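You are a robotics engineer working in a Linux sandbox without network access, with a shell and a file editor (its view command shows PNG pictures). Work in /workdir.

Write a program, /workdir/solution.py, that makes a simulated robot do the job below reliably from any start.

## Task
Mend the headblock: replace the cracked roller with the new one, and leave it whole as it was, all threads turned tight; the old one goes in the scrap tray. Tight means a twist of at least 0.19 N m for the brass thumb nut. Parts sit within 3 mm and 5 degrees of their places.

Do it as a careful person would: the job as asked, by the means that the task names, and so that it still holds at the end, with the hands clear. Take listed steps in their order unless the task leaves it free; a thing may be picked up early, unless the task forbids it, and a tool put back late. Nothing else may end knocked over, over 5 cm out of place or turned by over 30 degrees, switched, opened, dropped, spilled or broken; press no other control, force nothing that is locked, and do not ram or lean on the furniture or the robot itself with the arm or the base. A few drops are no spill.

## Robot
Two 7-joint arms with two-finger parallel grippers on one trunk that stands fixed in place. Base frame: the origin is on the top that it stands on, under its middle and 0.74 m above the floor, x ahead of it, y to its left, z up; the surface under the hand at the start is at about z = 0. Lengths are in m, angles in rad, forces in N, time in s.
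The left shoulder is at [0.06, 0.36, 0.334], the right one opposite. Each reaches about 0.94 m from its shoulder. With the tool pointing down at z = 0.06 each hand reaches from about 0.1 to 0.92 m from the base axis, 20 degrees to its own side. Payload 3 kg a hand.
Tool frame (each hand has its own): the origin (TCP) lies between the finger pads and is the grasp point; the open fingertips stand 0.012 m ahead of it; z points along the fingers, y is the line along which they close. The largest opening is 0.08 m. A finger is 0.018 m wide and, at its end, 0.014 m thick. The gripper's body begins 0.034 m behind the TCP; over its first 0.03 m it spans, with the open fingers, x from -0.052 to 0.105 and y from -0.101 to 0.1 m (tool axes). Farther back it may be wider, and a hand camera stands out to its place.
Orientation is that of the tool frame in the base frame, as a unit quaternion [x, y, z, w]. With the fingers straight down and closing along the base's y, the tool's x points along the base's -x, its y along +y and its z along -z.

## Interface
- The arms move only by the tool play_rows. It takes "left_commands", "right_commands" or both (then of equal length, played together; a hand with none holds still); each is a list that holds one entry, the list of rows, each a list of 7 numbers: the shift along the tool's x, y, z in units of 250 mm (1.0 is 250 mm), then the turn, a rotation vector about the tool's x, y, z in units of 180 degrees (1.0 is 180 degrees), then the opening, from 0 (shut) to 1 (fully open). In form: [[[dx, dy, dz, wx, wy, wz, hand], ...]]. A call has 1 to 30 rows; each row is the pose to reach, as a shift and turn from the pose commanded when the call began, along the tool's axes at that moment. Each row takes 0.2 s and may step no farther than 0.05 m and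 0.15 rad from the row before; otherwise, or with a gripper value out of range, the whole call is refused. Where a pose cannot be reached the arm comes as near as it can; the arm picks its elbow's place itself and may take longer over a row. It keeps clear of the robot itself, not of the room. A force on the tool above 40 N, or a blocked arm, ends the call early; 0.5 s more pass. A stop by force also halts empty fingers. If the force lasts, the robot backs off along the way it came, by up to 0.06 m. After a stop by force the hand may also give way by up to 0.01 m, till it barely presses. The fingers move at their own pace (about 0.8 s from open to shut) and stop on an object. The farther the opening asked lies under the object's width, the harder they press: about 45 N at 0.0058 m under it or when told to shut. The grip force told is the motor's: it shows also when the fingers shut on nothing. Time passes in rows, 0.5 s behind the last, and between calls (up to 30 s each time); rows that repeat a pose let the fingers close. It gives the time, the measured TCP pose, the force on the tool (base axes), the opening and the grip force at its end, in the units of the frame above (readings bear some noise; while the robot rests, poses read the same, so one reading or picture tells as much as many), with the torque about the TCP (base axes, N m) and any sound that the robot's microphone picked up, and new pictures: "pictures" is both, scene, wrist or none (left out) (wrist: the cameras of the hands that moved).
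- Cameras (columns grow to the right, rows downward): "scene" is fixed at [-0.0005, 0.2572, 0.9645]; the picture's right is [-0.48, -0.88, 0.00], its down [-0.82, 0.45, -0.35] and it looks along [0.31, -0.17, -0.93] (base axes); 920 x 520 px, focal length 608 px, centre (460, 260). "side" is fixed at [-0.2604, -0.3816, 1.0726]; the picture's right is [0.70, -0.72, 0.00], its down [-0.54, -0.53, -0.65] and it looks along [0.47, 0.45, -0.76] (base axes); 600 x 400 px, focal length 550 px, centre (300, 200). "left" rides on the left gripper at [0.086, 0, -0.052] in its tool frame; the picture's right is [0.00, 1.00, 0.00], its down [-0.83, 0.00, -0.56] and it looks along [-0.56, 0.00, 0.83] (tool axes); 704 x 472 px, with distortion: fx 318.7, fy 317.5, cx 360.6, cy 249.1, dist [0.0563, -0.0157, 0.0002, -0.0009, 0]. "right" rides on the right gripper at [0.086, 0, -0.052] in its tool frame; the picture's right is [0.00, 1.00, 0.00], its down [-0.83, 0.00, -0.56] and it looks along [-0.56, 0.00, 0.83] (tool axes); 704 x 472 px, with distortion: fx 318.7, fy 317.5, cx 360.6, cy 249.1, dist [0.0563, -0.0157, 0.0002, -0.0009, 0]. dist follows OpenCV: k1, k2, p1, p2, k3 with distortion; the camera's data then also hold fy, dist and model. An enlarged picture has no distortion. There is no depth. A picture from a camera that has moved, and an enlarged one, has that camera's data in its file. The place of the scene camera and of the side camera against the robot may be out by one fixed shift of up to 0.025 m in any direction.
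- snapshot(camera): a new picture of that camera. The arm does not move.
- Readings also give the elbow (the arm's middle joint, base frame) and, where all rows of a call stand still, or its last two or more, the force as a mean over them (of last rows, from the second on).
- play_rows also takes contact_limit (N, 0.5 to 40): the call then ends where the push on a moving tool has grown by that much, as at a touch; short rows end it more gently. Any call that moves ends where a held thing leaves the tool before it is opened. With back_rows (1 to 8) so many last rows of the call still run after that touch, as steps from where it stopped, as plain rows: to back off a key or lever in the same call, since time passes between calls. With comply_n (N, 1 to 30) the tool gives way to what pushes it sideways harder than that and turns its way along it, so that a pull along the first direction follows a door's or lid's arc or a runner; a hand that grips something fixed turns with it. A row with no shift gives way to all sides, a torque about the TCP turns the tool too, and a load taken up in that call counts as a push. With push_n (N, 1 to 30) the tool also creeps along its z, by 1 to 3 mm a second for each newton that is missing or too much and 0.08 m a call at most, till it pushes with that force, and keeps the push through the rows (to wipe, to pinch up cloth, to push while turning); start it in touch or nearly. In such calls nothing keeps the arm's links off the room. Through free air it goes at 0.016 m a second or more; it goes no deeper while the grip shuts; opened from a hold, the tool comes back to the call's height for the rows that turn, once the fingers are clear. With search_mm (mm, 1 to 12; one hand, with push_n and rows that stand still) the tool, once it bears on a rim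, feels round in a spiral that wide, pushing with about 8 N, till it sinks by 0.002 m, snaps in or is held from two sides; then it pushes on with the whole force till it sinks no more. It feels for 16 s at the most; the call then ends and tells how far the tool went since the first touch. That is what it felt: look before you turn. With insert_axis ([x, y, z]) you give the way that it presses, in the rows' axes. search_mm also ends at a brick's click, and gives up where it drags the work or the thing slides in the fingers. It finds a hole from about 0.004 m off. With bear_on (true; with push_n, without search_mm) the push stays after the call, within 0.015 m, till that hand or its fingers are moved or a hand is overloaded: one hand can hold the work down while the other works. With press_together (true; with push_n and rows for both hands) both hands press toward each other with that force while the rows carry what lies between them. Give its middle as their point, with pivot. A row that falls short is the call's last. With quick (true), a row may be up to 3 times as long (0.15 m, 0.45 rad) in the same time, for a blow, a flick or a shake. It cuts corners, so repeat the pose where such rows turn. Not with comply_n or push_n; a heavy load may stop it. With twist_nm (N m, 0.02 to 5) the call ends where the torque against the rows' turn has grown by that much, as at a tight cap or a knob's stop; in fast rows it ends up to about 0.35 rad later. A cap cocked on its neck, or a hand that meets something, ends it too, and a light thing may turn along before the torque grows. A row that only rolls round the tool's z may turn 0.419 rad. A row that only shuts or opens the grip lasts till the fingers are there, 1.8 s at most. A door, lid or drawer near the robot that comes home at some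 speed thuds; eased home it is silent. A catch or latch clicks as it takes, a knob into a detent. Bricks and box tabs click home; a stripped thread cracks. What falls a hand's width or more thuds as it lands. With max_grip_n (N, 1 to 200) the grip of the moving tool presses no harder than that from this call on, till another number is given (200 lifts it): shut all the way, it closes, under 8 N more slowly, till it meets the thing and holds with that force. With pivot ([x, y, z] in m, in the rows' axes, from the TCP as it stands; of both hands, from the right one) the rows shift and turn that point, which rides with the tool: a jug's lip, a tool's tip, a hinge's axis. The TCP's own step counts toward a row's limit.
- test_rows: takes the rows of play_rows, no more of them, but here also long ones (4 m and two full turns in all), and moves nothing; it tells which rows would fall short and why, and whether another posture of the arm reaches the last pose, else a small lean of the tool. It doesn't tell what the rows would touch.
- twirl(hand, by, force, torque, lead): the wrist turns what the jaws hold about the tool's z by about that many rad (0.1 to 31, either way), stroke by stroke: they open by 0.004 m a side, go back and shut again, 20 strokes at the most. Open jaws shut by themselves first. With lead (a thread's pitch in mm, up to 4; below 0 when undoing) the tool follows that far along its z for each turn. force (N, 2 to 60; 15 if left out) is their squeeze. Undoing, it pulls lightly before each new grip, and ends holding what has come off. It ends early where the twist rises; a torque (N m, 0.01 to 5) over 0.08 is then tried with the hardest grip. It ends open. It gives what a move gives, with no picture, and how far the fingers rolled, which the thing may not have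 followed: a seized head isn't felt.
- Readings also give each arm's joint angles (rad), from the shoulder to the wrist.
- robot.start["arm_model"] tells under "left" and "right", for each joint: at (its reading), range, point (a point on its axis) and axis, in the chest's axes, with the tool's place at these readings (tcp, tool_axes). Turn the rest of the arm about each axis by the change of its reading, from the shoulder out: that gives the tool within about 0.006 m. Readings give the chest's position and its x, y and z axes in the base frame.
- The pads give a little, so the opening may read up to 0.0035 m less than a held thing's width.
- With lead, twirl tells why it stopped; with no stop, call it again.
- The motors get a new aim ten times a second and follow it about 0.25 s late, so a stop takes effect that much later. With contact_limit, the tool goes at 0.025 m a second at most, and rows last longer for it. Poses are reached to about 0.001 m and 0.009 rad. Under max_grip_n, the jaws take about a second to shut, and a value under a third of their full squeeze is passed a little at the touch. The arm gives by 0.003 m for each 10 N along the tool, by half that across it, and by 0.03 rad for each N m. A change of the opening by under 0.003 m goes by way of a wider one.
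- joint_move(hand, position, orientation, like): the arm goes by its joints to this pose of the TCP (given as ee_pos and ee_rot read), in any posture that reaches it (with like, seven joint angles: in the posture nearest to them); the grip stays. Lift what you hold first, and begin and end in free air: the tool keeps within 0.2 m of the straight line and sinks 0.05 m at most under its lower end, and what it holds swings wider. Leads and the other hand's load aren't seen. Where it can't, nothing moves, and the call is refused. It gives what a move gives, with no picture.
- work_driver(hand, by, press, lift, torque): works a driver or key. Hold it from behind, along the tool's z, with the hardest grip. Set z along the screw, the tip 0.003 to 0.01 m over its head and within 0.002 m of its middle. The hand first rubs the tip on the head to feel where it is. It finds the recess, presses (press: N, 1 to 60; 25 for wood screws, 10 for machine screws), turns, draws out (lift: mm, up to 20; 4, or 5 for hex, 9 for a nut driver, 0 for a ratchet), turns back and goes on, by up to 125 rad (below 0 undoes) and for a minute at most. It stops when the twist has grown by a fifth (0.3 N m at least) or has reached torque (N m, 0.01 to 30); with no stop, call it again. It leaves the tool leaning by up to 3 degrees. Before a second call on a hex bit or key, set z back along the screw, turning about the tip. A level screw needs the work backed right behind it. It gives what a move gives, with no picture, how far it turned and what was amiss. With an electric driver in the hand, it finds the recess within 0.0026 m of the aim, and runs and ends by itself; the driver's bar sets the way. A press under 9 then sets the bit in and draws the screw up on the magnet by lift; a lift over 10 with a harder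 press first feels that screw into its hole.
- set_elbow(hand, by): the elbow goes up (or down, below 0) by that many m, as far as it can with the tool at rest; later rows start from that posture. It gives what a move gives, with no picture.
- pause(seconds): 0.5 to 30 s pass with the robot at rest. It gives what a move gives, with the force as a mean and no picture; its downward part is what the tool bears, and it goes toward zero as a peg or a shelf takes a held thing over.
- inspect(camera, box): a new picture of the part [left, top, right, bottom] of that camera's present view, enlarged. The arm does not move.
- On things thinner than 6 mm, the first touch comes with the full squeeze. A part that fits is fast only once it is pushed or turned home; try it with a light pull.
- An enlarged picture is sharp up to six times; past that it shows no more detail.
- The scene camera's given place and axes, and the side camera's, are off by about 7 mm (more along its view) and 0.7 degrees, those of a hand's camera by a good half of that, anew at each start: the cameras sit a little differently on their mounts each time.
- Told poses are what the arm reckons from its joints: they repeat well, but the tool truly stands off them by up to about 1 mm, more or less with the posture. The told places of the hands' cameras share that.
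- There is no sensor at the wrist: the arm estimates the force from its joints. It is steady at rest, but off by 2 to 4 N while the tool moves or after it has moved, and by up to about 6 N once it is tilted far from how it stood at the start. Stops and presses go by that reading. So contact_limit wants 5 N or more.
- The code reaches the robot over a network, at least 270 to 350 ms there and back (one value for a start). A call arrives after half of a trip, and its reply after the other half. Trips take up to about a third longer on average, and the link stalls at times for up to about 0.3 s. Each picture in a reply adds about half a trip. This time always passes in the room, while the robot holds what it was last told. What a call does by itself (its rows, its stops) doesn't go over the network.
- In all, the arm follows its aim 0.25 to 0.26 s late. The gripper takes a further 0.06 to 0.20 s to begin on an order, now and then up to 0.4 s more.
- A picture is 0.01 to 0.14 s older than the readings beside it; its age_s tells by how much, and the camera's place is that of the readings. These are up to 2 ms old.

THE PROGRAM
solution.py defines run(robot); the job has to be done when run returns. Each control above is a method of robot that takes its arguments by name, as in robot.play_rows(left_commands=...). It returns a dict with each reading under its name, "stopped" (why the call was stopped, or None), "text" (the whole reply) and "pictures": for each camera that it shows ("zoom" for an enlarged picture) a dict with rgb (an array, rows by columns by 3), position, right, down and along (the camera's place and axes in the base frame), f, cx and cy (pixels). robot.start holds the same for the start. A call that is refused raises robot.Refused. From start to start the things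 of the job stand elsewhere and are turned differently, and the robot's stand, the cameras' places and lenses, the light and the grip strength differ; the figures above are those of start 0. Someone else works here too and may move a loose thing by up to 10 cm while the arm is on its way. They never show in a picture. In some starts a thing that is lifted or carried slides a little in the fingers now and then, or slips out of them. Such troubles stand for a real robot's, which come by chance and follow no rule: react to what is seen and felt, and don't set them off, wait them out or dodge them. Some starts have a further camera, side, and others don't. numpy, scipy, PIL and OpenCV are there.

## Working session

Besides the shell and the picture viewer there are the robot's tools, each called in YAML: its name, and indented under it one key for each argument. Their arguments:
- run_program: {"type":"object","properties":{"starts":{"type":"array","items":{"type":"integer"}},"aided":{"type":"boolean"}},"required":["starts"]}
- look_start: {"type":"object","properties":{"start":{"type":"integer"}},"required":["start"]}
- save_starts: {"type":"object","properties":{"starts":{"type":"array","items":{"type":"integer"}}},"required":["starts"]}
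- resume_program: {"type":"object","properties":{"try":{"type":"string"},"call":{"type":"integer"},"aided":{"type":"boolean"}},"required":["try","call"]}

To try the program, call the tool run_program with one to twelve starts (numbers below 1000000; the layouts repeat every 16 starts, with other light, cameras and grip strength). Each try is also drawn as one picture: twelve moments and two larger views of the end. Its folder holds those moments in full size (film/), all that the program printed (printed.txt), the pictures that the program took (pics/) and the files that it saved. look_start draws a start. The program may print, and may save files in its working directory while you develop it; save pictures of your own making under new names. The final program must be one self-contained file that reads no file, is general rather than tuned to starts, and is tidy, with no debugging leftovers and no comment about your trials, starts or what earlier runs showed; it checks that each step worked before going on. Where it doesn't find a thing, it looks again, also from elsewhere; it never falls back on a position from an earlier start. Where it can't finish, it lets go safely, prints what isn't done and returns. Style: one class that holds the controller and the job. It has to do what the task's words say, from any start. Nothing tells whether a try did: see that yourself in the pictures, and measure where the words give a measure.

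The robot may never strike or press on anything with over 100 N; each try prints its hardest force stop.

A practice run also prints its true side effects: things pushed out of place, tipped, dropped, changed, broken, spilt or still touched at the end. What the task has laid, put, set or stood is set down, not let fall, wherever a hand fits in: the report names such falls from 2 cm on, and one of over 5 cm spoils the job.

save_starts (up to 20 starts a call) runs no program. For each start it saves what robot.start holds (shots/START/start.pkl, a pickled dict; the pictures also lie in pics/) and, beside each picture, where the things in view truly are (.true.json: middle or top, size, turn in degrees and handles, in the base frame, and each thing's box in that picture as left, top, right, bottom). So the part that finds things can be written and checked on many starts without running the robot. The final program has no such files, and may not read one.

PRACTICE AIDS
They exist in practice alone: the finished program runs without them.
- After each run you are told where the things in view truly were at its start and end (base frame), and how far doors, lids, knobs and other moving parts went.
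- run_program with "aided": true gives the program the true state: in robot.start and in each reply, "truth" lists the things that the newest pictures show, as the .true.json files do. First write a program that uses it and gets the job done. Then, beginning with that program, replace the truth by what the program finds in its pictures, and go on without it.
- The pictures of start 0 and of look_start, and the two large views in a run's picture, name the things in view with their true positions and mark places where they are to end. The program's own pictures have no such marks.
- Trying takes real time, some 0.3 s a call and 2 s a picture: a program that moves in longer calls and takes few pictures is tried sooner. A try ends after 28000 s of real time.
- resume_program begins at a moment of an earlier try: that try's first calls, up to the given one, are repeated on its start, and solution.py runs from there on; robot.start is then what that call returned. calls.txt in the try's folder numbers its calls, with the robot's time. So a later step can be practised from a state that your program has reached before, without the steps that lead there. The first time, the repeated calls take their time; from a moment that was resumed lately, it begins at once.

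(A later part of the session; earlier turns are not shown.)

```bash
cd /workdir && sed -n 1,380p dev/d_job.py
```

```text
    # ------------------------------------------------------------ what stands where

    def seat_of(self, part):
        bearing = bearing_of(self.block)
        if part is self.cover:
            bearing = self.cover_bearing + wrapped(bearing - self.cover_bearing, np.pi)
        return placed(carried(self.block, part.seat + part.proud * UP), spun(bearing))

    def pose_of(self, part):
        return self.seat_of(part) if part.seated else part.pose

    def floor_at(self, point):
        trays = ((SCRAP_TRAY, self.scrap_tray), (SPARES_TRAY, self.spares_tray))
        return TRAY_FLOOR * any(pose and over(point, shape, pose) for shape, pose in trays)

    def stands_well(self, part):
        """Whether a loose part stands upright on the table or in a tray."""
        bottom = part.pose.at[2] - part.shape.half[2]
        return tilt_of(part.pose) < 0.12 and abs(bottom - self.floor_at(part.pose.at)) < 0.0035

    def tops(self, *without):
        """Points on the tops of all that the hand has to miss."""
        things = [(BLOCK, self.block), (LEAFLET, self.leaflet), (SCRAP_TRAY, self.scrap_tray), (SPARES_TRAY, self.spares_tray)]
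        things += [(part.shape, self.pose_of(part)) for part in self.parts if self.block and part is not self.held]
        things = [(shape, pose) for shape, pose in things if pose]
        levels = np.cumprod(~self.empty, axis=2).sum(2)
        others = (ROOM[:, :, 0] + 0.015 * levels[..., None] * UP)[levels > 0]
        for shape, pose in things:
            others = others[~over(others, shape, pose, 0.02)]
        skipped = [self.pose_of(part).at for part in without]
        return np.vstack([others] + [carried(pose, shape.tops) for shape, pose in things
                                     if not any(np.array_equal(pose.at, at) for at in skipped)])

    # ------------------------------------------------------------ looking

    def look(self):
        """A view from the working hand. It also brings up to date how a held part sits in the fingers."""
        view = view_of(self.call('snapshot', camera=self.hand)['pictures'][self.hand], self.mounts[self.hand])
        self.shot = getattr(self, 'shot', 0) + 1; self.note('look', self.shot, self.measured().at)  # dev
        self.record()  # dev
        tool = self.measured()
        for side in (-1, 1):
            hide(view, carried(tool, finger_corners(self.reading('gripper_width'), side)))
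        self.check_hold()
        if self.held:
            found = in_fingers(view, self.held.shape, tool, self.grip)
            self.note('grip', self.held.name, 'q %.2f' % found.quality, np.kron(np.eye(2), tool.axes.T) @ gap_between(joined(tool, self.grip), found) * [1e3, 1e3, 1e3, 57, 57, 57], 'w', self.reading('gripper_width'), self.true(self.held, found))  # dev
            if found.quality > 0.45:
                self.grip = within(tool, found)
            hide(view, carried(joined(tool, self.grip), corners_of(self.held.shape)))
        self.empty |= seen_empty(view)
        return view

    def look_down_on(self, point, height, yaw=None, ahead=0.0):
        """A view of the point from about that height, with the camera looking toward yaw if one is given."""
        yaws = np.radians(np.arange(0, 360, 30)) if yaw is None else yaw + np.radians([0, -15, 15, -30, 30])
        wanted = yaw_of(self.aim.axes) if yaw is None else yaw
        choices = [(turn, lift, back) for turn in yaws for lift in (0, 0.04, 0.09) for back in (0, 0.04, 0.08)]
        poses = [[placed(at_height(point, height + lift) + (ahead - back) * heading(turn), pointing_down(turn))]
                 for turn, lift, back in choices]
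        costs = [0.005 * abs(wrapped(turn - wanted)) + 0.1 * (lift + back) for turn, lift, back in choices]
        tops = self.tops()
        self.go(self.plans(poses, costs, tops, FULL_OPENING), tops)
        return self.look()

    def look_around(self, point):
        """Views of the point from two or more sides."""
        views, first = [], yaw_of(self.aim.axes)
        self.openings[self.hand] = FULL_OPENING
        for turn in np.radians([0, 80, -80, 180]):
            if len(views) < 3:
                with suppress(NoWay):
                    views.append(self.look_down_on(point, 0.16, first + turn))
        return views

    def believable(self, found, shape, least):
        """The good sightings, leaving out what is only printed on the leaflet."""
        self.note('sight', [name for name, value in globals().items() if value is shape], *['| %s c%.2f q%.2f t%.0f' % (pose.at, pose.colour, pose.quality, np.degrees(tilt_of(pose))) for pose in found])  # dev
        return [pose for pose in found if pose.merit > least
                and (shape is LEAFLET or not self.leaflet or not over(pose.at, LEAFLET, self.leaflet))]

    def sight(self, views, shape, middle, reach, yaws, least):
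        return self.believable(sightings(views, shape, middle, reach, yaws), shape, least)

    def survey(self, stations=STATIONS):
        """Looks over the whole table from high up."""
        self.openings[self.hand] = FULL_OPENING
        self.shift(at_height(self.aim.at, max(self.aim.at[2], 0.2 if self.leaflet else 0.38)))
        tops, self.views = self.tops(), []
        self.empty[:] = False
        for point, yaw, lean in stations:
            pose = placed(np.multiply(point, (1, self.arm.side, 1)), pointing_down(*np.radians([self.arm.side * yaw, lean])))
            plans = self.plans([[pose]], [0], tops, FULL_OPENING)
            if plans and self.travel(plans[0], tops):
                self.views.append(self.look())
        if not self.views:
            raise Trouble('the camera gets no view of the table')
        self.map_table()

    def map_table(self):
        half_turn = np.radians(np.arange(0, 180, 8))
        for name, shape, yaws, colour in (('leaflet', LEAFLET, np.radians(np.arange(-160, -19, 4)), 0.3),
                                          ('scrap_tray', SCRAP_TRAY, half_turn, 0.65), ('spares_tray', SPARES_TRAY, half_turn, 0.65)):
            found = [pose for pose in self.sight(self.views, shape, TABLE, TABLE_REACH, yaws, 0.15) if pose.colour > colour]
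            if found:
                setattr(self, name, found[0])

    def block_shape(self):
        if not self.cover.seated:
            return BLOCK
        return closed_block([nut.seat + nut.proud * UP if nut.seated else None for nut in self.nuts])

    def find_block(self, views, reach=0.14):
        """Looks for the headblock around its last place, and either way round if it is open; tells whether it showed."""
        shape, ways = self.block_shape(), [0.0] if self.cover.seated else [0.0, np.pi]
        views = self.apart_from_others(None, views)
        found = max((refined(views, shape, placed(self.block.at, spun(way) @ self.block.axes), 0.003, turn=0.02) for way in ways),
                    key=lambda pose: pose.support)
        if found.quality < 0.8:
            yaws = np.add.outer(ways, bearing_of(self.block) + np.radians(np.arange(-48, 49, 4))).ravel()
            for pose in self.sight(views, shape, self.block.at, reach, yaws, 0.12):
                if pose.colour > 0.55 and pose.support > 1.1 * found.support:
                    found = pose
        self.note('block', 'q %.2f s %.0f' % (found.quality, found.support), found.at, (found.at - self.block.at) * 1e3, 'turn %.2f' % np.degrees(wrapped(bearing_of(found) - bearing_of(self.block))), self.true(SimpleNamespace(name='headblock'), found))  # dev
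        if found.quality < 0.35:
            return False
        if found.axes[:, 0] @ self.block.axes[:, 0] < 0:
            self.nuts.reverse()
            self.nuts[0].seat, self.nuts[1].seat = self.nuts[1].seat, self.nuts[0].seat
        self.block = placed(at_height(found.at, 0), found.axes)
        return True

    def apart_from_others(self, part, views):
        """The views without the other round parts, which could be taken for the part (None: for the headblock)."""
        others = [other for other in self.parts if other.shape.rounds and other is not part and other is not self.held]
        others = [other for other in others if (part and (other.shape is NUT or not self.cover.seated) if other.seated
                                                else other.pose and not other.lost)]
        return [without(view, [carried(self.pose_of(other), corners_of(other.shape)) for other in others]) for view in views]

    def place_at(self, part, pose):
        """Notes where a part lies; of its two like ends, each stays the one that it was."""
        turn = wrapped(bearing_of(pose) - bearing_of(part.pose)) if part.pose else 0.0
        part.pose = placed(pose.at, pose.axes @ spun(np.pi * (abs(turn) > np.pi / 2)))

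    def find_upright(self, part, views, middle, reach):
        """Looks for a part that stands on the table or in a tray; tells whether it showed."""
        shape = part.shape
        views, middle = self.apart_from_others(part, views), at_height(middle, shape.half[2] + TRAY_FLOOR / 2)
        found = self.believable(sightings(views, shape, middle, reach, shape.yaws, TRAY_FLOOR / 2), shape, 0.3)
        if not found:
            return False
        best = min((pose for pose in found if pose.merit > 0.7 * found[0].merit), key=lambda pose: apart(pose.at, middle))
        best = placed(at_height(best.at, self.floor_at(best.at) + shape.half[2]), best.axes)
        self.place_at(part, refined(views, shape, best, 0.003, turn=0.02 * (shape is COVER)))
        return True

    def find_fallen(self, part, views, middle, reach):
        """Looks for a part that may lie anyhow; tells whether it showed."""
        found = self.believable(tumbled(self.apart_from_others(part, views), part.shape, middle, reach), part.shape, 0.4)
        if found:
            self.place_at(part, found[0])
            if part.shape.rounds and part.shape is not NUT and tilt_of(part.pose) > np.pi / 2:
                part.pose.axes = part.pose.axes @ turned([np.pi, 0, 0])
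        return bool(found)

    def measure(self, part, views, span):
        """The part's pose, fitted afresh near its last one."""
        level = part.seated or self.stands_well(part)
        rise = 0.006 if part.seated and part.shape is NUT else 0.001 if level else 0.002
        return refined(views, part.shape, self.pose_of(part), span, rise, 0.015 * (part is self.cover), 0 if level else 0.03)

    def find(self, part, views):
        """Looks for a part around its last place; tells whether it showed."""
        if part.seated:
            return self.find_block(views)
        if self.stands_well(part) and self.find_upright(part, views, part.pose.at, 0.14):
            return True
        return self.measure(part, views, 0.003).quality > 0.45

    def search(self, part):
        """Looks for a part all over the table, from more places if need be."""
        for stations in (STATIONS, MORE_STATIONS):
            self.survey(stations)
            block_shows = self.find_block(self.views, 0.25)
            if block_shows if part.seated else self.find_upright(part, self.views, TABLE, TABLE_REACH):
                return
            if not part.seated and self.find_fallen(part, self.views, TABLE, TABLE_REACH):
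                return
        raise Trouble(f'the {part.name} is not to be seen')

    def calibrate_camera(self):
        """Finds how the camera sits on the hand by looking at the headblock from all sides."""
        shape, views, guesses = self.block_shape(), [], []
        self.mounts[self.hand][:] = 0
        front = wrapped(bearing_of(self.block) + np.pi / 2, np.pi)
        for turn, height, ahead in CALIBRATION_STATIONS:
            with suppress(NoWay):
                view = self.look_down_on(self.block.at, height, front + self.arm.side * np.radians(turn), ahead)
                view, = self.apart_from_others(None, [view])
                yaws = bearing_of(self.block) + np.radians(np.arange(-32, 33, 4))
                found = [pose for rise in (0, -0.012, 0.012)
                         for pose in sightings([view], shape, self.block.at + rise * UP, 0.13, yaws, 0.006)]
                for pose in sorted(self.believable(found, shape, 0.3), key=lambda pose: -pose.support)[:1]:
                    self.block = placed(at_height(pose.at, 0), pose.axes)
                    views.append(view)
                    guesses.append(pose)
        if len(views) < 4:
            raise NoWay('the camera gets too few views of the headblock')
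        block = calibrate(views, shape, guesses)
        qualities = [fit([view], shape, block, np.zeros(6), rounds=1).quality for view in views]
        self.note('MOUNT', np.degrees(self.mounts[self.hand][:3]), self.mounts[self.hand][3:] * 1e3, np.array(qualities), np.array([guess.quality for guess in guesses]), block.at)  # dev
        if any(quality < 0.75 * guess.quality for quality, guess in zip(qualities, guesses)):
            self.mounts[self.hand][:] = 0
            raise Trouble('the views of the headblock disagree')
        self.block = block
        self.calibrated.add(self.hand)

    def prepare(self):
        """Parks the left arm and finds the headblock and the things around it."""
        self.hand = 'left'
        self.park()
        self.hand = 'right'
        for stations in (STATIONS, MORE_STATIONS):
            self.survey(stations)
            found = self.sight(self.views, self.block_shape(), TABLE, TABLE_REACH, np.radians(np.arange(0, 180, 6)), 0.1)
            found = [pose for pose in found if pose.colour > 0.6]
            if found:
                break
        else:
            raise Trouble('the headblock is not to be seen')
        self.block = found[0]
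        self.calibrate_camera()
        self.cover_bearing = bearing_of(self.block)
        self.map_table()
        if not self.find_upright(self.new_roller, self.views, TABLE, TABLE_REACH):
            self.search(self.new_roller)

    # ------------------------------------------------------------ taking and putting down

    def lower(self, goal, beyond=0.0, step=0.005):
        """Goes down to the goal, or a little beyond, till it touches; tells how far above the goal it ended."""
        self.shift(goal.at - beyond * UP, goal.axes, step, touching=True, contact_limit=6)
        gap = self.measured().at[2] - goal.at[2]
        self.note('lower', 'gap %.1f' % (gap * 1e3), 'off', ((self.measured().at - goal.at)[:2] * 1e3).round(1), self.reading('wrist_force'))  # dev
        return gap

    def grasp_pose(self, part, pose, yaw):
        """Where the tool holds the part well, with the fingertips short of what the part lies on."""
        half = part.shape.half[2]
        above = half if tilt_of(pose) < 0.5 else 0.004
        return placed(pose.at + max(above + 0.0005, FINGERTIP + 0.002 - depth_of(part.shape, pose.axes)) * UP, pointing_down(yaw))

    def yaws_for(self, part, pose, on_seat):
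        """The yaws of the hand at which its fingers fit around the part; the top of a tipped one is to face the camera."""
        if part is self.cover:
            return bearing_of(pose) + np.array([0, np.pi])
        if part.shape is not NUT and on_seat:
            return bearing_of(self.block) + np.radians([55, 62, 70, 235, 242, 250])
        tilt, away = tilt_of(pose), np.arctan2(-pose.axes[1, 2], -pose.axes[0, 2])
        if 0.2 < tilt < np.pi - 0.2:
            either_way = tilt < 0.4 or part.shape is not NUT and tilt > 1.3
            return away + np.radians([0, -8, 8] + [180, 172, 188] * int(either_way))
        return np.radians(np.arange(0, 360, 22.5))

    def approach(self, poses, part, height, strokes=0):
        """Travels to that height over one of the poses. With strokes (1: undoing, -1: doing up) the hand
        is given the widest swing that there is room for. Returns the pose and that swing."""
        tops, opening = self.tops(*([] if part is self.held else [part])), 2 * part.shape.half[1] + 0.012
        if strokes:
            tops = tops[~over(tops, BLOCK, self.block)]
        ranked = []
        for eighths in (6, 5, 4, 3, 2, 1) if strokes else (0,):
            turns = strokes * np.arange(1, 2 * eighths + 1) * np.pi / 8
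            sequences = [[raised(pose, height), raised(pose, 0.03), pose] + [placed(pose.at, spun(turn) @ pose.axes) for turn in turns]
                         for pose in poses]
            costs = [0.001 * abs(wrapped(yaw_of(pose.axes) - yaw_of(self.aim.axes))) + 0.002 * (6 - eighths) for pose in poses]
            plans = self.plans(sequences, costs, tops, opening)
            for plan in plans:
                plan.swing = eighths * np.pi / 4
            ranked = sorted(ranked + plans[:2 if strokes else 6], key=lambda plan: -plan.score)
            if eighths < 2 or len(ranked) > 3 and min(ranked[0].margin, ranked[0].room) > 0.012:
                with suppress(NoWay):
                    plan = self.go(ranked, self.tops())
                    return plan.poses[2], plan.swing
                ranked = []
        raise NoWay(f'the arm finds no way to the {part.name}')

    def close_in(self, part, strokes):
        """Brings the open hand just over the part, wherever it is now. Returns its pose and the hand's swing there."""
        for _ in range(4):
            planned = self.pose_of(part)
            self.openings[self.hand] = 2 * part.shape.half[1] + (0.011 if part is self.old_roller and part.seated else 0.016)
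            grasps = [self.grasp_pose(part, planned, yaw) for yaw in self.yaws_for(part, planned, part.seated)]
            grasp, swing = self.approach(grasps, part, 0.12, strokes)
            views = [self.look()]
            if not self.find(part, views):
                self.search(part)
                continue
            pose = self.pose_of(part)
            turn = wrapped(bearing_of(pose) - bearing_of(planned)) * (part.seated or part is self.cover)
            if apart(pose.at, planned.at) > 0.012 or abs(turn) > 0.15:
                continue
            hover = raised(self.grasp_pose(part, pose, yaw_of(grasp.axes) + turn), 0.04)
            self.shift(hover.at, hover.axes)
            views.append(self.look())
            found = self.measure(part, views, 0.002)
            self.note('fetch', part.name, 'q %.2f' % found.quality, found.at, (found.at - pose.at) * 1e3, self.true(part, found))  # dev
            if fit(views[1:], part.shape, found, np.zeros(6), rounds=1).quality > 0.35 and found.quality > 0.45:
                return found, swing
        part.pose, part.seated, part.lost = self.pose_of(part), False, True
        raise Trouble(f'the {part.name} is not where it seemed to be')

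    def fetch(self, part, strokes=0):
        """Finds the part and shuts the fingers on it. Returns the swing that the hand has there."""
        found, swing = self.close_in(part, strokes)
        yaw = yaw_of(self.aim.axes)
        if part is self.cover:
            yaw += wrapped(bearing_of(found) - yaw, np.pi)
        grasp = self.grasp_pose(part, found, yaw)
        self.shift(grasp.at + 0.022 * UP, grasp.axes)
        if self.lower(grasp) > 0.0018 and self.lower(grasp) > 0.0018:
            raise Trouble(f'the fingers meet something beside the {part.name}')
        width = self.set_jaws(0.0, max_grip_n=UNDOING_SQUEEZE if strokes > 0 else SQUEEZE)
        self.note('width', width, self.reading('finger_force'), self.reading('wrist_force'))  # dev
        if not part.shape.widths[0] < width < part.shape.widths[1]:
            raise Trouble(f'the fingers missed the {part.name}')
        tipped = np.arctan2(found.axes[:, 2] @ heading(yaw), found.axes[2, 2])
        other_end = part is self.cover and abs(wrapped(bearing_of(found) - yaw)) > np.pi / 2
        part.pose = placed(found.at, spun(yaw) @ turned([0, tipped, 0]) @ spun(np.pi * other_end))
        self.held, self.grip = part, within(placed(self.measured().at, grasp.axes), part.pose)
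        self.grip.at[1] = 0.0
        return swing

    def lift(self):
        """Takes the held part up, slowly and feeling, as it may be on a pin."""
        part, start = self.held, self.aim.at
        was_seated, part.seated = part.seated, False
        if not any(self.shift(start + 0.028 * UP, step=0.005, touching=True, contact_limit=9) for _ in range(2)):
            self.lower(placed(start, self.aim.axes))
            self.release()
            part.seated = was_seated
            raise Trouble(f'the {part.name} sticks')

    def tool_for(self, pose):
        """The pose of the tool that brings the held part to the given one."""
        axes = pose.axes @ self.grip.axes.T
        return placed(pose.at - axes @ self.grip.at, axes)

    def resting(self, point, yaw, lean):
        """The pose of the tool at which the held part touches down on the point, as upright as the hand can lean it."""
        shape, top = self.held.shape, self.grip.axes[:, 2]
        righting = wrapped(np.arctan2(top[0], -top[2]) - 0.35, 2 * np.pi if shape is NUT else np.pi) + 0.35
        axes = pointing_down(yaw, np.clip(righting + lean, -0.3, 0.75)) @ self.grip.axes
        tool = self.tool_for(placed(point + depth_of(shape, axes) * UP, axes))
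        tips = carried(tool, [(x, 0, FINGERTIP) for x in (-0.009, 0.009)])
        return raised(tool, max(point[2] + 0.0005 - tips[:, 2].min(), 0))

    def release(self, by=0.012):
        part, self.held = self.held, None
        pose = joined(self.measured(), self.grip)
        part.pose, part.lost = placed(pose.at, spun(bearing_of(pose))), tilt_of(pose) > 0.5
        self.set_jaws(min(2 * part.shape.half[1] + by, FULL_OPENING))

    def free_places(self, shape):
        """Bare places near the headblock with room for the hand: (point, yaw, cost). The best one is kept for the cover."""
        feet = [disc(0.1, 0.1, *arm.points[0, :2]) for arm in self.arms.values()] + [disc(0.07, 0.1)]
        tops = np.vstack([self.tops()] + feet)
        if self.cover.seated and shape is not COVER:
            for point, yaw, _ in sorted(self.free_places(COVER), key=lambda place: place[2])[:1]:
                tops = np.vstack([tops, carried(placed(point, spun(yaw)), slab(0.094, 0.045, 0.01))])
        things, tall_things = cKDTree(tops[:, :2]), cKDTree(tops[tops[:, 2] > 0.035, :2])
        points = ROOM[10:54:2, 16:96:2, 0].reshape(-1, 3)
        shoulders = [apart(points, self.arms[hand].points[0]) for hand in (self.hand, OTHER[self.hand])]
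        awkward = 0.03 * apart(points, self.block.at) + (0.2, 0.02) @ np.maximum(ROOM_TO_GRASP - np.array(shoulders), 0)
        spine = [(share * (shape.half[0] - shape.half[1]), 0, 0) for share in np.linspace(-1, 1, 7)]
        spine += [(0, side * 0.02, 0) for side in (-1, 1)]
        body = [(0, -0.06, 0), (0, 0, 0), (0, 0.06, 0), (-0.06, 0, 0)]
        places = []
        for yaw in np.radians(np.arange(0, 360, 30)):
            room, hand_room = (tree.query((points[:, None] + offsets @ spun(yaw).T)[..., :2])[0].min(1) - radius
```

```bash
cd /workdir && sed -n 381,740p dev/d_job.py
```

```text
                               for tree, offsets, radius in ((things, spine, shape.half[1]), (tall_things, body, 0.055)))
            costs = awkward + 0.5 * np.maximum(0.03 - room, 0) + 0.5 * np.maximum(0.02 - hand_room, 0)
            costs[room < 0.008] = np.inf
            for _ in range(8):
                best = costs.argmin()
                if np.isfinite(costs[best]):
                    places.append((points[best], yaw, costs[best]))
                costs[apart(points, points[best]) < 0.05] = np.inf
        return places

    def put_down(self, places, costs, shade):
        """Sets the held part down at the best of the places (point, yaw, lean), if the ground there shows that shade.
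        Tells whether it did; a place that is not free is noted as taken."""
        shape, tops = self.held.shape, self.tops()
        rests = [self.resting(*place) for place in places]
        costs = [cost + 0.001 * abs(wrapped(place[1] - yaw_of(self.aim.axes))) for place, cost in zip(places, costs)]
        plans = self.plans([[raised(rest, 0.04), raised(rest, 0.004)] for rest in rests], costs, tops, 2 * shape.half[1] + 0.012)
        place = places[self.go(plans, tops).index]
        spot = placed(place[0], spun(place[1]))
        ground = carried(spot, slab(shape.half[0] + 0.004, shape.half[1] + 0.004, 0))
        for _ in range(3 if shows(self.look(), ground, shade) else 0):
            rest = self.resting(*place)
            self.shift(rest.at + 0.016 * UP, rest.axes)
            if self.lower(rest, 0.004, 0.003) < 0.003:
                self.release()
                self.shift(self.aim.at + 0.05 * UP)
                return True
            self.look()
        self.shift(at_height(self.aim.at, self.resting(*place).at[2] + 0.04))
        self.empty[over(ROOM[:, :, 0], shape, spot, 0.01), :2] = False
        return False

    def set_aside(self):
        part = self.held
        for _ in range(4):
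            places = self.free_places(part.shape)
            if places and self.put_down([(point, yaw, 0.0) for point, yaw, _ in places], [cost for _, _, cost in places], 'table'):
                return
        raise Trouble(f'there is no room for the {part.name}')

    def recover(self, part):
        """Finds a part that was lost. Unless it has come to rest in its place, it is stood upright on the table."""
        for _ in range(5):
            views = self.look_around(part.pose.at)
            if not self.find_fallen(part, views, part.pose.at, 0.15):
                self.search(part)
                continue
            part.lost = False
            off = part.pose.at - carried(self.block, part.seat)
            self.note('fallen', part.name, part.pose.at, 'tilt %.0f' % np.degrees(tilt_of(part.pose)), self.true(part, part.pose))  # dev
            if np.hypot(*off[:2]) < 0.004 and off[2] < 0.0028 + THREAD * (part.shape is NUT) and tilt_of(part.pose) < 0.1:
                part.seated, part.proud = True, np.clip(off[2], 0, THREAD) * (part.shape is NUT)
                return
            if self.stands_well(part) or part is self.old_roller and self.in_scrap_tray():
                return
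            self.choose_hand((part.pose.at, ROOM_TO_GRASP))
            self.fetch(part)
            self.lift()
            self.set_aside()
            if not part.lost:
                return
        raise Trouble(f'the {part.name} does not stand upright')

    # ------------------------------------------------------------ threads

    def roll(self, turn, rise, **limits):
        """Turns the hand slowly about its own axis, anticlockwise from above; tells whether it got all the way."""
        count = int(np.ceil(abs(turn) / 0.16))
        poses = [joined(self.aim, placed([0, 0, -share * rise], spun(-share * turn))) for share in np.arange(1, count + 1) / count]
        return self.play(poses, touching=True, **limits)

    def regrip(self, turn, axis):
        """Lets go of the nut, turns the hand by that much about the stud's axis and takes the nut again."""
        nut, count = self.held, int(np.ceil(abs(turn) / 0.3))
        start = self.grasp_pose(nut, placed(at_height(axis, NUT_SEAT + nut.proud), np.eye(3)), yaw_of(self.aim.axes))
        poses = [placed(start.at, spun(share * turn) @ start.axes) for share in np.arange(count + 1) / count]
        self.play([self.aim] + poses + [poses[-1]] * 2, [0.037] * (count + 3) + [0.0], touching=True)
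        self.note('regrip', self.reading('gripper_width'), self.measured().at, self.reading('wrist_force'), self.reading('wrist_torque')[2])  # dev
        if not NUT.widths[0] < self.reading('gripper_width') < NUT.widths[1]:
            raise Trouble('the fingers lost the nut')

    def proud_of(self, nut):
        """How far the nut in the fingers stands above its seat: as reckoned, unless it is plainly seen otherwise."""
        seen = joined(self.measured(), self.grip).at[2] - NUT_SEAT
        self.note('proud', seen * 1e3, nut.proud * 1e3)  # dev
        return nut.proud if abs(seen - nut.proud) < 0.0025 else seen

    def comes_away(self, nut):
        """Raises the nut a little, if it looks undone, and tells whether the cover stays behind."""
        start, cover = self.aim, self.measure(self.cover, [self.look()], 0.002)
        if self.proud_of(nut) < THREAD:
            return False
        risen = self.shift(start.at + 0.005 * UP, step=0.003, touching=True, contact_limit=9)
        stayed = fit([self.look()], COVER, cover, [0.0005] * 3 + [0] * 3)
        self.note('away', risen, 'q %.2f -> %.2f' % (cover.quality, stayed.quality), (stayed.at - cover.at) * 1e3, self.reading('wrist_force'))  # dev
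        if risen and stayed.quality > 0.6 * cover.quality and stayed.at[2] < cover.at[2] + 0.0015:
            return True
        self.shift(start.at, step=0.003, touching=True)
        return False

    def unscrew(self, nut):
        """Undoes the nut, stroke by stroke, and ends holding it just over its thread."""
        swing = self.fetch(nut, strokes=1)
        axis, undone, rise = self.aim.at, self.proud_of(nut), PITCH * swing / (2 * np.pi)
        for _ in range(int(3 * THREAD / rise)):
            if not self.roll(swing, np.clip(THREAD - undone, 0, rise)):
                raise Trouble('the nut does not turn')
            undone += rise
            nut.proud = np.clip(undone, 0, THREAD)
            if undone > THREAD + 0.0009:
                if self.comes_away(nut):
                    return
                undone = nut.proud = np.clip(self.proud_of(nut), 0, THREAD - 0.0005)
            self.regrip(-swing, axis)
        raise Trouble('the nut does not come off')

    def screw_tight(self, nut):
        """Turns the nut down until it is tight: the twist stays high, or the nut's corners force the jaws apart."""
        swing = self.fetch(nut, strokes=-1)
        axis, height, left = self.aim.at, self.proud_of(nut), swing
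        if height > THREAD + 0.003:
            nut.seated, nut.proud = False, THREAD
            raise Trouble('the nut is not on its thread')
        idle, twists, narrowest = [self.reading('wrist_torque')[2]], None, self.reading('gripper_width')
        while height > -0.003:
            nut.proud = np.clip(height, 0, THREAD)
            if left < 0.04:
                self.regrip(swing, axis)
                idle.append(self.reading('wrist_torque')[2])
                left = swing
            before, feeling = yaw_of(self.aim.axes), twists is not None
            turn = min(left, 0.06) if feeling else left
            drop = min(nut.proud, PITCH * turn / (2 * np.pi))
            whole = self.roll(-turn, -drop, **({} if feeling else {'twist_nm': 0.26}))
            if not whole:
                turn = np.clip((before - yaw_of(self.aim.axes) + 0.1) % (2 * np.pi) - 0.1, 0, turn)
            left, height = left - turn, height - PITCH * turn / (2 * np.pi)
            twist, width = self.reading('wrist_torque')[2] - np.median(idle), self.reading('gripper_width')
            self.note('turn', whole, 'h %.2f' % (height * 1e3), 'twist %.2f' % twist, 'base %.2f' % np.median(idle), feeling, width, self.reading('wrist_force'), [(t['centre'][2], t['yaw']) for t in self.state.get('truth', []) if 'nut' in t['name']])  # dev
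            narrowest = min(narrowest, width)
            if feeling or not whole or twist > 0.26:
                twists = (twists or []) + [twist]
                if len(twists) > 2 and np.mean(twists[-3:]) > (0.2 if width > narrowest + 0.0007 else 0.33):
                    nut.proud = 0.0
                    return
                if len(twists) > 5 and np.mean(twists[-6:]) < 0.08:
                    twists = None
        raise Trouble('the nut does not get tight')

    # ------------------------------------------------------------ putting parts on their pins

    def look_beside_cover(self):
        """A view of the open headblock past the cover in the hand."""
        tool = self.tool_for(self.seat_of(self.cover))
        poses = [[placed(at_height(tool.at, height) + aside * tool.axes[:, 1], tool.axes)]
                 for aside in (-0.1, 0.1) for height in (0.12, 0.15)]
        tops = self.tops()
        self.go(self.plans(poses, [0, 0.003] * 2, tops, 0.05), tops)
        return self.look()

    def hover_over_seat(self, part):
        """Brings the held part over its seat. Returns the pose that it is to have there, measured afresh."""
        for _ in range(4):
            views = [self.look_beside_cover()] if part is self.cover else []
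            if views and not self.find_block(views):
                break
            planned, seat = self.block, self.seat_of(part)
            yaws = [bearing_of(seat)] if part is self.cover else self.yaws_for(part, seat, True)
            tool, _ = self.approach([self.tool_for(placed(seat.at, spun(yaw))) for yaw in yaws], part, 0.05)
            yaw = bearing_of(joined(tool, self.grip))
            views.append(self.look())
            if not self.find_block(views, 0.003 if part is self.cover else 0.14):
                break
            turn = wrapped(bearing_of(self.block) - bearing_of(planned))
            if apart(self.block.at, planned.at) > 0.008 or abs(turn) > 0.1:
                continue
            seat = self.seat_of(part)
            if part.shape is not NUT:
                return seat if part is self.cover else placed(seat.at, spun(yaw + turn))
            stud = refined(views, STUD, placed(at_height(seat.at, 0), np.eye(3)), 0.0015)
            self.note('stud', 'q %.2f' % stud.quality, stud.at, (stud.at - seat.at)[:2] * 1e3)  # dev
            return placed(at_height(stud.at if stud.quality > 0.4 else seat.at, seat.at[2]), spun(yaw))
        raise Trouble(f'the seat of the {part.name} does not show')

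    def mount_part(self, part):
        """Lowers the held part over its pin or pins, feeling round for them if it catches, and lets go of it there."""
        def gap():
            return joined(self.measured(), self.grip).at[2] - seat.at[2]

        pin = {NUT_SEAT: 0.0065, COVER_SEAT: 0.016, ROLLER_SEAT: 0.026}[part.seat[2]]
        for _ in range(3):
            seat = self.hover_over_seat(part)
            goal = self.tool_for(seat)
            self.shift(goal.at + (pin + 0.01) * UP, goal.axes)
            if self.lower(goal, 0.004, 0.003) > 0.002:
                self.look()
                if 0.002 < gap() < pin + 0.004:
                    self.play([self.aim] * 2, touching=True, push_n=6, search_mm=4)
                    self.aims[self.hand] = self.measured()
                    self.look()
                    self.note('felt', 'gap %.1f' % (gap() * 1e3), (self.measured().at - goal.at) * 1e3)  # dev
            if abs(gap()) < 0.0032:
                self.record()  # dev
                self.release(0.008)
                part.seated = True
                return
            self.shift(at_height(self.aim.at, goal.at[2] + pin + 0.015), step=0.008, touching=True)
        raise Trouble(f'the {part.name} does not go on')

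    def check_seated(self, part):
        """Backs away from the part and makes sure by eye that it sits on its seat."""
        views = []
        for rise in (0.04, 0.08):
            self.shift(self.aim.at + rise * UP)
            views.append(self.look())
        seat = self.seat_of(part)
        found = refined(views, part.shape, seat, 0.002, 0.003, 0.01 * (part is self.cover), 0.02)
        self.note('seated', part.name, 'q %.2f' % found.quality, (found.at - seat.at) * 1e3, 'tilt %.1f' % np.degrees(tilt_of(found)), self.true(part, found))  # dev
        if found.quality < 0.4 or abs(found.at[2] - seat.at[2]) > 0.0028:
            part.pose, part.seated, part.lost = seat, False, True
            raise Trouble(f'the {part.name} does not sit right')

    # ------------------------------------------------------------ the steps of the job

    def seat_place(self, part):
        return self.seat_of(part).at, ROOM_TO_TURN if part.shape is NUT else ROOM_TO_GRASP

    def choose_hand(self, *places):
        """Goes on with the arm that lies better for the places."""
        if self.ease(OTHER[self.hand], places) > self.ease(self.hand, places):
            self.change_hands()
        if self.hand not in self.calibrated:
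            self.calibrate_camera()

    def take_off(self, part):
        if part.seated:
            self.choose_hand(self.seat_place(part))
            self.unscrew(part) if part.shape is NUT else self.fetch(part)
            self.lift()
            self.set_aside()

    def find_open_block(self):
        if not self.find_block([self.look_down_on(self.block.at, 0.18)]):
            self.search(self.old_roller)

    def find_scrap_tray(self):
        """Finds the scrap tray; returns a view of it from above."""
        for stations in (None,) if self.held else (None, STATIONS, MORE_STATIONS):
            if stations:
                self.survey(stations)
            if self.scrap_tray:
                view = self.look_down_on(self.scrap_tray.at, 0.13 if self.held else 0.18)
                found = self.sight([view], SCRAP_TRAY, self.scrap_tray.at, 0.14, np.radians(np.arange(0, 180, 8)), 0.2)
                if found and found[0].colour > 0.65:
                    self.scrap_tray = found[0]
                    return view
        raise Trouble('the scrap tray is not to be seen')

    def in_scrap_tray(self):
        pose = self.old_roller.pose
        return self.scrap_tray and over(pose.at, SCRAP_TRAY, self.scrap_tray, -0.008) and pose.at[2] < 0.026

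    def is_scrapped(self):
        """Looks into the scrap tray; tells whether the cracked roller lies in it."""
        roller, views = self.old_roller, [self.find_scrap_tray()]
        if roller.seated:
            return False
        found = self.find_upright(roller, views, self.scrap_tray.at, 0.06) or self.find_fallen(roller, views, self.scrap_tray.at, 0.06)
        return found and self.in_scrap_tray()

    def scrap_old_roller(self):
        if self.is_scrapped():
            return
        self.choose_hand((self.pose_of(self.old_roller).at, ROOM_TO_GRASP), (self.scrap_tray.at, ROOM_TO_LEAN))
        self.fetch(self.old_roller)
        self.lift()
        self.find_scrap_tray()
        spots = np.array([(x, y, TRAY_FLOOR) for x, y in ((0, 0), (-0.02, 0), (0.02, 0), (0, -0.015), (0, 0.015))])
        places = [(spot, yaw, lean) for spot in carried(self.scrap_tray, spots)
                  for yaw in np.radians(np.arange(0, 360, 30)) for lean in (0, 0.2, 0.4)]
        costs = [0.1 * apart(spot, self.scrap_tray.at) + 0.02 * lean for spot, _, lean in places]
        if not self.put_down(places, costs, 'red') or not self.is_scrapped():
            raise Trouble('the cracked roller is not in the scrap tray')

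    def put_on(self, part):
        if not part.seated:
            self.choose_hand((part.pose.at, ROOM_TO_GRASP), self.seat_place(part))
            self.fetch(part)
            self.lift()
            self.mount_part(part)
            if part.shape is not NUT:
                self.check_seated(part)

    def do_up(self, nut):
        self.put_on(nut)
        self.choose_hand(self.seat_place(nut))
        self.screw_tight(nut)
        self.release()
        self.check_seated(nut)

    def let_go(self):
        """Sets down what the hand carries and gets the hand clear."""
        with suppress(Trouble):
            if self.held and not self.held.seated:
                self.shift(self.aim.at + 0.03 * UP, step=0.005, contact_limit=9)
                self.set_aside()
        with suppress(Trouble):
            if part := self.held:
                if not part.seated:
                    self.lower(placed(at_height(self.aim.at, FINGERTIP), self.aim.axes))
                self.release()
                part.lost = not part.seated
        with suppress(Trouble):
            if self.openings[self.hand] == 0 and self.reading('gripper_width') > 0.003:
                self.set_jaws(min(self.reading('gripper_width') + 0.01, FULL_OPENING))
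            self.shift(at_height(self.aim.at, max(self.aim.at[2], 0.16)))

    def attempt(self, name, step, *arguments):
        """Does a step. After a trouble it looks over the table again and starts afresh. Tells whether it got done."""
        for troubles in range(8):
            try:
                self.note('STEP', name)  # dev
                if troubles and step != self.prepare:
                    self.survey()
                    self.find_block(self.views, 0.25)
                for part in self.parts:
                    if part.lost:
                        self.recover(part)
                step(*arguments)
                self.shunned = None
                return True
            except Trouble as trouble:
                print(f'{name}: {trouble}.')
                self.note('TROUBLE', trouble)  # dev
                self.shunned = self.hand if isinstance(trouble, NoWay) else None
                self.let_go()
        return False

    def mend(self):
        steps = [('find the headblock', self.prepare),
                 ('take off the first nut', self.take_off, self.nuts[0]),
                 ('take off the second nut', self.take_off, self.nuts[1]),
                 ('take off the cover', self.take_off, self.cover),
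                 ('look into the headblock', self.find_open_block),
                 ('put the cracked roller in the scrap tray', self.scrap_old_roller),
                 ('put the new roller on', self.put_on, self.new_roller),
                 ('put the cover on', self.put_on, self.cover),
                 ('do up the first nut', self.do_up, self.nuts[0]),
                 ('do up the second nut', self.do_up, self.nuts[1]),
                 ('see that the cracked roller is still in the tray', self.scrap_old_roller)]
        while steps and self.attempt(*steps[0]):
            steps.pop(0)
        self.let_go()
        print('Not done: ' + '; '.join(step[0] for step in steps) if steps else 'The headblock is mended.')
```

```bash
cd /workdir && ls runs | tail -30; ls runs/027_start102 runs/027_start102/*/ | head -80; cat dev/x2.py dev/xb.py; cat runs/027_start102/printed.txt | tail -20; cat dev/lib.py dev/off.py dev/surveys.py
```

```text
016_start5
017_start2
018_start13
018_start2
018_start3
018_start4
018_start5
018_start6
018_start7
018_start9
019_start5
020_start5
021_start10
021_start13
021_start3
021_start4
021_start6
021_start9
023_start6
024_start101
024_start102
024_start103
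024_start104
024_start107
024_start108
024_start110
024_start111
025_start102
026_start102
027_start102
runs/027_start102:
calls.txt
film
film.png
pics
printed.txt
solution.py

runs/027_start102/film/:
00_270s.png
01_270s.png
02_286s.png
03_286s.png
04_286s.png
05_286s.png
06_296s.png
07_296s.png
08_296s.png
09_296s.png
10_296s.png
11_296s.png

runs/027_start102/pics/:
155_right.json
155_right.png
155_scene.json
155_scene.png
def run(robot):
    m=bare(robot,6)
    keep=lambda r:[x for x in r['text'].split('\n') if not x.startswith(('left_','chest'))]
    print(keep(robot.start))
    import time
    for k in range(3):
        r=robot.pause(seconds=0.5); print([x for x in keep(r) if 'joint' in x or 'ee_pos' in x or 'force' in x or 'time' in x])
    r=robot.play_rows(right_commands=[[[0,0,0,0,0,0,0.039/0.08]]],pictures='both'); print(keep(r))

def bare(robot,layout,hand='right',opening=0.0):
    import pickle
    m=HeadblockMender.__new__(HeadblockMender)
    st=pickle.load(open(f'/workdir/shots/{layout}/start.pkl','rb'))
    m.robot=robot; m.state=robot.start; m.hand=hand
    m.arms={h:read_arm(st,h) for h in SIDE}
    m.aims={h:m.measured(h) for h in SIDE}; m.openings={h:opening for h in SIDE}; m.held=None; m.doubt={h:1 for h in SIDE}
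    np.set_printoptions(precision=2,suppress=True,linewidth=200)
    return m
['time_s: 281.6', 'right_ee_pos: [0.1913, 0.0307, 0.0743]', 'right_ee_rot: [0.725, 0.688, 0.001, -0.001]', 'right_wrist_force: [-0.7, 4.5, -3.8]', 'right_wrist_torque: [-0.48, -0.39, -0.01]', 'right_gripper_width: 0.0246', 'right_finger_force: 37.1', 'right_joint angles: [-0.024, 0.511, 1.089, 2.594, -1.031, 0.529, -2.69]', 'right_elbow: [0.2501, -0.291, 0.5911]', "right joints allow a turn about the tool's z of: [6.283, -1.047]", 'stops so far: 1, the hardest at 40 N', 'stopped in row 27 (right hand): the force on the tool passed its limit at 40 N (the readings are from after the stop); the commanded pose is now the measured one']
['time_s: 286.4', 'right_ee_pos: [0.1925, 0.0267, 0.0743]', 'right_wrist_force: [1.6, -0.1, -1.0]', 'right_mean force: [-1.08, -11.16, 21.01]', 'right_finger_force: 36.9', 'right_joint angles: [-0.038, 0.508, 1.096, 2.602, -1.035, 0.529, -2.691]', 'stopped (right hand): the force on the tool passed its limit at 40 N (the readings are from after the stop); the commanded pose is now the measured one']
['time_s: 290.7', 'right_ee_pos: [0.1929, 0.0233, 0.0745]', 'right_wrist_force: [-0.1, -1.7, -0.4]', 'right_mean force: [-0.49, -20.06, 35.08]', 'right_finger_force: 36.8', 'right_joint angles: [-0.052, 0.504, 1.103, 2.609, -1.037, 0.527, -2.691]', 'stopped (right hand): the force on the tool passed its limit at 40 N (the readings are from after the stop); the commanded pose is now the measured one']
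['time_s: 293.0', 'right_ee_pos: [0.1934, 0.0216, 0.0744]', 'right_wrist_force: [-0.3, 0.3, -1.1]', 'right_mean force: [-0.89, -13.55, 25.6]', 'right_finger_force: 37.0', 'right_joint angles: [-0.058, 0.503, 1.105, 2.615, -1.038, 0.525, -2.693]', 'stopped (right hand): the force on the tool passed its limit at 40 N (the readings are from after the stop); the commanded pose is now the measured one']
['time_s: 295.9', 'right_ee_pos: [0.1937, 0.0203, 0.0738]', 'right_ee_rot: [0.727, 0.686, -0.001, 0.001]', 'right_wrist_force: [-0.1, -0.4, 0.4]', 'right_mean force: [-1.12, -13.87, 26.96]', 'right_wrist_torque: [-0.05, -0.08, -0.16]', 'right_gripper_width: 0.0384', 'right_finger_force: 0.1', 'right_joint angles: [-0.063, 0.503, 1.105, 2.618, -1.042, 0.524, -2.691]', 'right_elbow: [0.2491, -0.2982, 0.593]', "right joints allow a turn about the tool's z of: [5.411, -1.047]", 'stops so far: 5, the hardest at 40 N', 'stopped in row 1 (right hand): the force on the tool passed its limit at 40 N (the readings are from after the stop); the commanded pose is now the measured one']
import sys,pickle,glob,json,time
sys.path.insert(0,'/workdir/dev')
from truth import *
for _f in ('a_geom','b_vision'):
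    exec(compile(open(f'/workdir/dev/{_f}.py').read(),_f+'.py','exec'))
np.set_printoptions(precision=4,suppress=True,linewidth=170)
def load(f):
    if f.endswith('.pkl'): return pickle.load(open(f,'rb'))
    p=json.load(open(f[:-4]+'.json')); p['rgb']=cv2.imread(f)[...,::-1].copy(); return p
def draw(view, items, zoom=3, pad=25, size=None):
    eye=eye_of(view); P=[]
    for shape,pose in items:
        p,_=edges_of(shape,(eye.at-pose.at)@pose.axes); P.append(project(view,carried(pose,p)))
    P=np.vstack(P); H,W=view.clear.shape; P=P[(P>0).all(1)&(P<[W,H]).all(1)]
    if not len(P): return np.zeros((size or 50,size or 50,3),np.uint8)
    lo=np.maximum(P.min(0)-pad,0).astype(int); hi=np.minimum(P.max(0)+pad,[W,H]).astype(int)
    im=(view.rgb*(0.6+0.4*view.clear[...,None]))[lo[1]:hi[1],lo[0]:hi[0],::-1].astype(np.uint8)
    if size: zoom=size/max(im.shape[:2])
    im=cv2.resize(im,None,fx=zoom,fy=zoom,interpolation=cv2.INTER_CUBIC)
    for x,y in (P-lo+.5)*zoom-.5: cv2.circle(im,(int(round(x*8)),int(round(y*8))),8,(255,0,255),-1,cv2.LINE_AA,3)
    if size:
        o=np.zeros((size,size,3),np.uint8); im=im[:size,:size]; o[:im.shape[0],:im.shape[1]]=im; im=o
    return im
def sheet(ims,cols,out='/workdir/tmp/a.png'):
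    h=max(i.shape[0] for i in ims); w=max(i.shape[1] for i in ims)
    ims=[np.pad(i,((0,h-i.shape[0]),(0,w-i.shape[1]),(0,0))) for i in ims]
    while len(ims)%cols: ims.append(ims[0]*0)
    cv2.imwrite(out,np.vstack([np.hstack(ims[i:i+cols]) for i in range(0,len(ims),cols)]))
def shp(**k): return shaped(**k)
def response(views, shape, poses):
    """mean contrast exactly on the model's edges"""
    tot=[]
    for v,p in zip(views,poses if isinstance(poses,list) else [poses]*len(views)):
        f=probe(v,shape,p,0)
        if f: tot.append(firmness(f.contrast[:,0]).mean()+0.002*f.change[:,0].mean())
    return np.mean(tot) if tot else 0
def tune(views, make, x0, steps, poses):
    from scipy.optimize import minimize
    x0=np.array(x0,float); steps=np.array(steps,float)
    r=minimize(lambda d:-response(views,make(*(x0+d*steps)),poses),np.zeros(len(x0)),method='Nelder-Mead',options=dict(initial_simplex=np.vstack([np.zeros(len(x0)),np.eye(len(x0))]),xatol=.02,fatol=1e-4))
    return (x0+r.x*steps),-r.fun
def mk(f,mount,opening=.08):
    p=load(f); v=view_of(p,mount)
    if 'ee' in p:
        tool=placed(p['ee'][0],Rotation.from_quat(p['ee'][1]).as_matrix())
        for side in (-1,1): hide(v,carried(tool,finger_corners(opening,side)))
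    return v
def states(d):
    out=[]
    with open(d+'/states.pkl','rb') as f:
        while True:
            try: out.append(pickle.load(f))
            except EOFError: return out
def shot(run,n,held=True):
    """view of look number n of a dev run, with its state"""
    d='/workdir/runs/'+run
    S=[s for s in states(d)]; seen={}
    for s in S: seen.setdefault(s['shot'],s)
    st=seen[n]; files=[f for f in sorted(glob.glob(d+'/pics/*_right.png')+glob.glob(d+'/pics/*_left.png'),key=lambda f:int(f.split('/')[-1].split('_')[0])) if '/000_' not in f]; h=st['hand']
    v=view_of(load(files[n-min(seen)]),S[-1]['mounts'][h] if 'mounts' in st else S[-1]['mount']); r=st['state']
    v.tool=placed(r[h+'_ee_pos'],Rotation.from_quat(r[h+'_ee_rot']).as_matrix()); v.st=SimpleNamespace(**st); v.file=files[n-min(seen)]
    for side in (-1,1): hide(v,carried(v.tool,finger_corners(r[h+'_gripper_width'],side)))
    return v
def looks(run,pattern):
    """numbers of the looks after which a log line matches"""
    import re; out=[]; n=0
    for l in open('/workdir/runs/'+run+'/log.txt'):
        w=l.split()
        if len(w)>2 and w[1]=='look': n=int(w[2])
        if re.search(pattern,l): out.append(n)
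    return out
# offline controller from a recorded state
exec(open('/workdir/dev/lib.py').read())
exec(compile(open('/workdir/solution.py').read(),'solution.py','exec'))
def mender(run,n,layout=None):
    S=states('/workdir/runs/'+run); st=[s for s in S if s['shot']==n][0]
    m=HeadblockMender.__new__(HeadblockMender); m.__dict__.update(st)
    m.empty=np.unpackbits(st['empty'])[:ROOM[...,0].size].reshape(ROOM.shape[:3]).astype(bool)
    lay=int(run.split('start')[1])%16
    start=pickle.load(open(f'/workdir/shots/{lay}/start.pkl','rb'))
    m.arms={h:read_arm(start,h) for h in SIDE}
    for p in m.parts: p.shape={'nut':NUT,'cover':COVER,'cracked roller':OLD_ROLLER,'new roller':NEW_ROLLER}[p.name]
    m.note=lambda *a: print(*a); m.record=lambda: None
    return m
def plot(m,extra=(),size=1.0):
    im=np.full((int(700*size),int(1100*size),3),255,np.uint8)
    px=lambda p:(int((0.58-p[1])*1000*size),int((0.66-p[0])*1000*size))
    for p in m.tops(): c=int(max(0,220-p[2]*2500)); cv2.circle(im,px(p),max(1,int(3*size)),(c,c,c),-1)
    for a in m.arms.values(): cv2.circle(im,px(a.points[0]),int(100*size),(255,0,0),1)
    for pts,col in extra: cv2.polylines(im,[np.array([px(p) for p in pts])],True,col,1)
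    return im
def survey_runs():
    out={}
    for d in sorted(glob.glob('/workdir/runs/0*_start*')):
        r=d.split('/')[-1]
        if int(r[:3])>=16 and glob.glob(d+'/states.pkl') and glob.glob(d+'/log.txt') and open(d+'/log.txt').readline().startswith('0.0 STEP find'): out[int(r.split('start')[1])]=r
    return out
```

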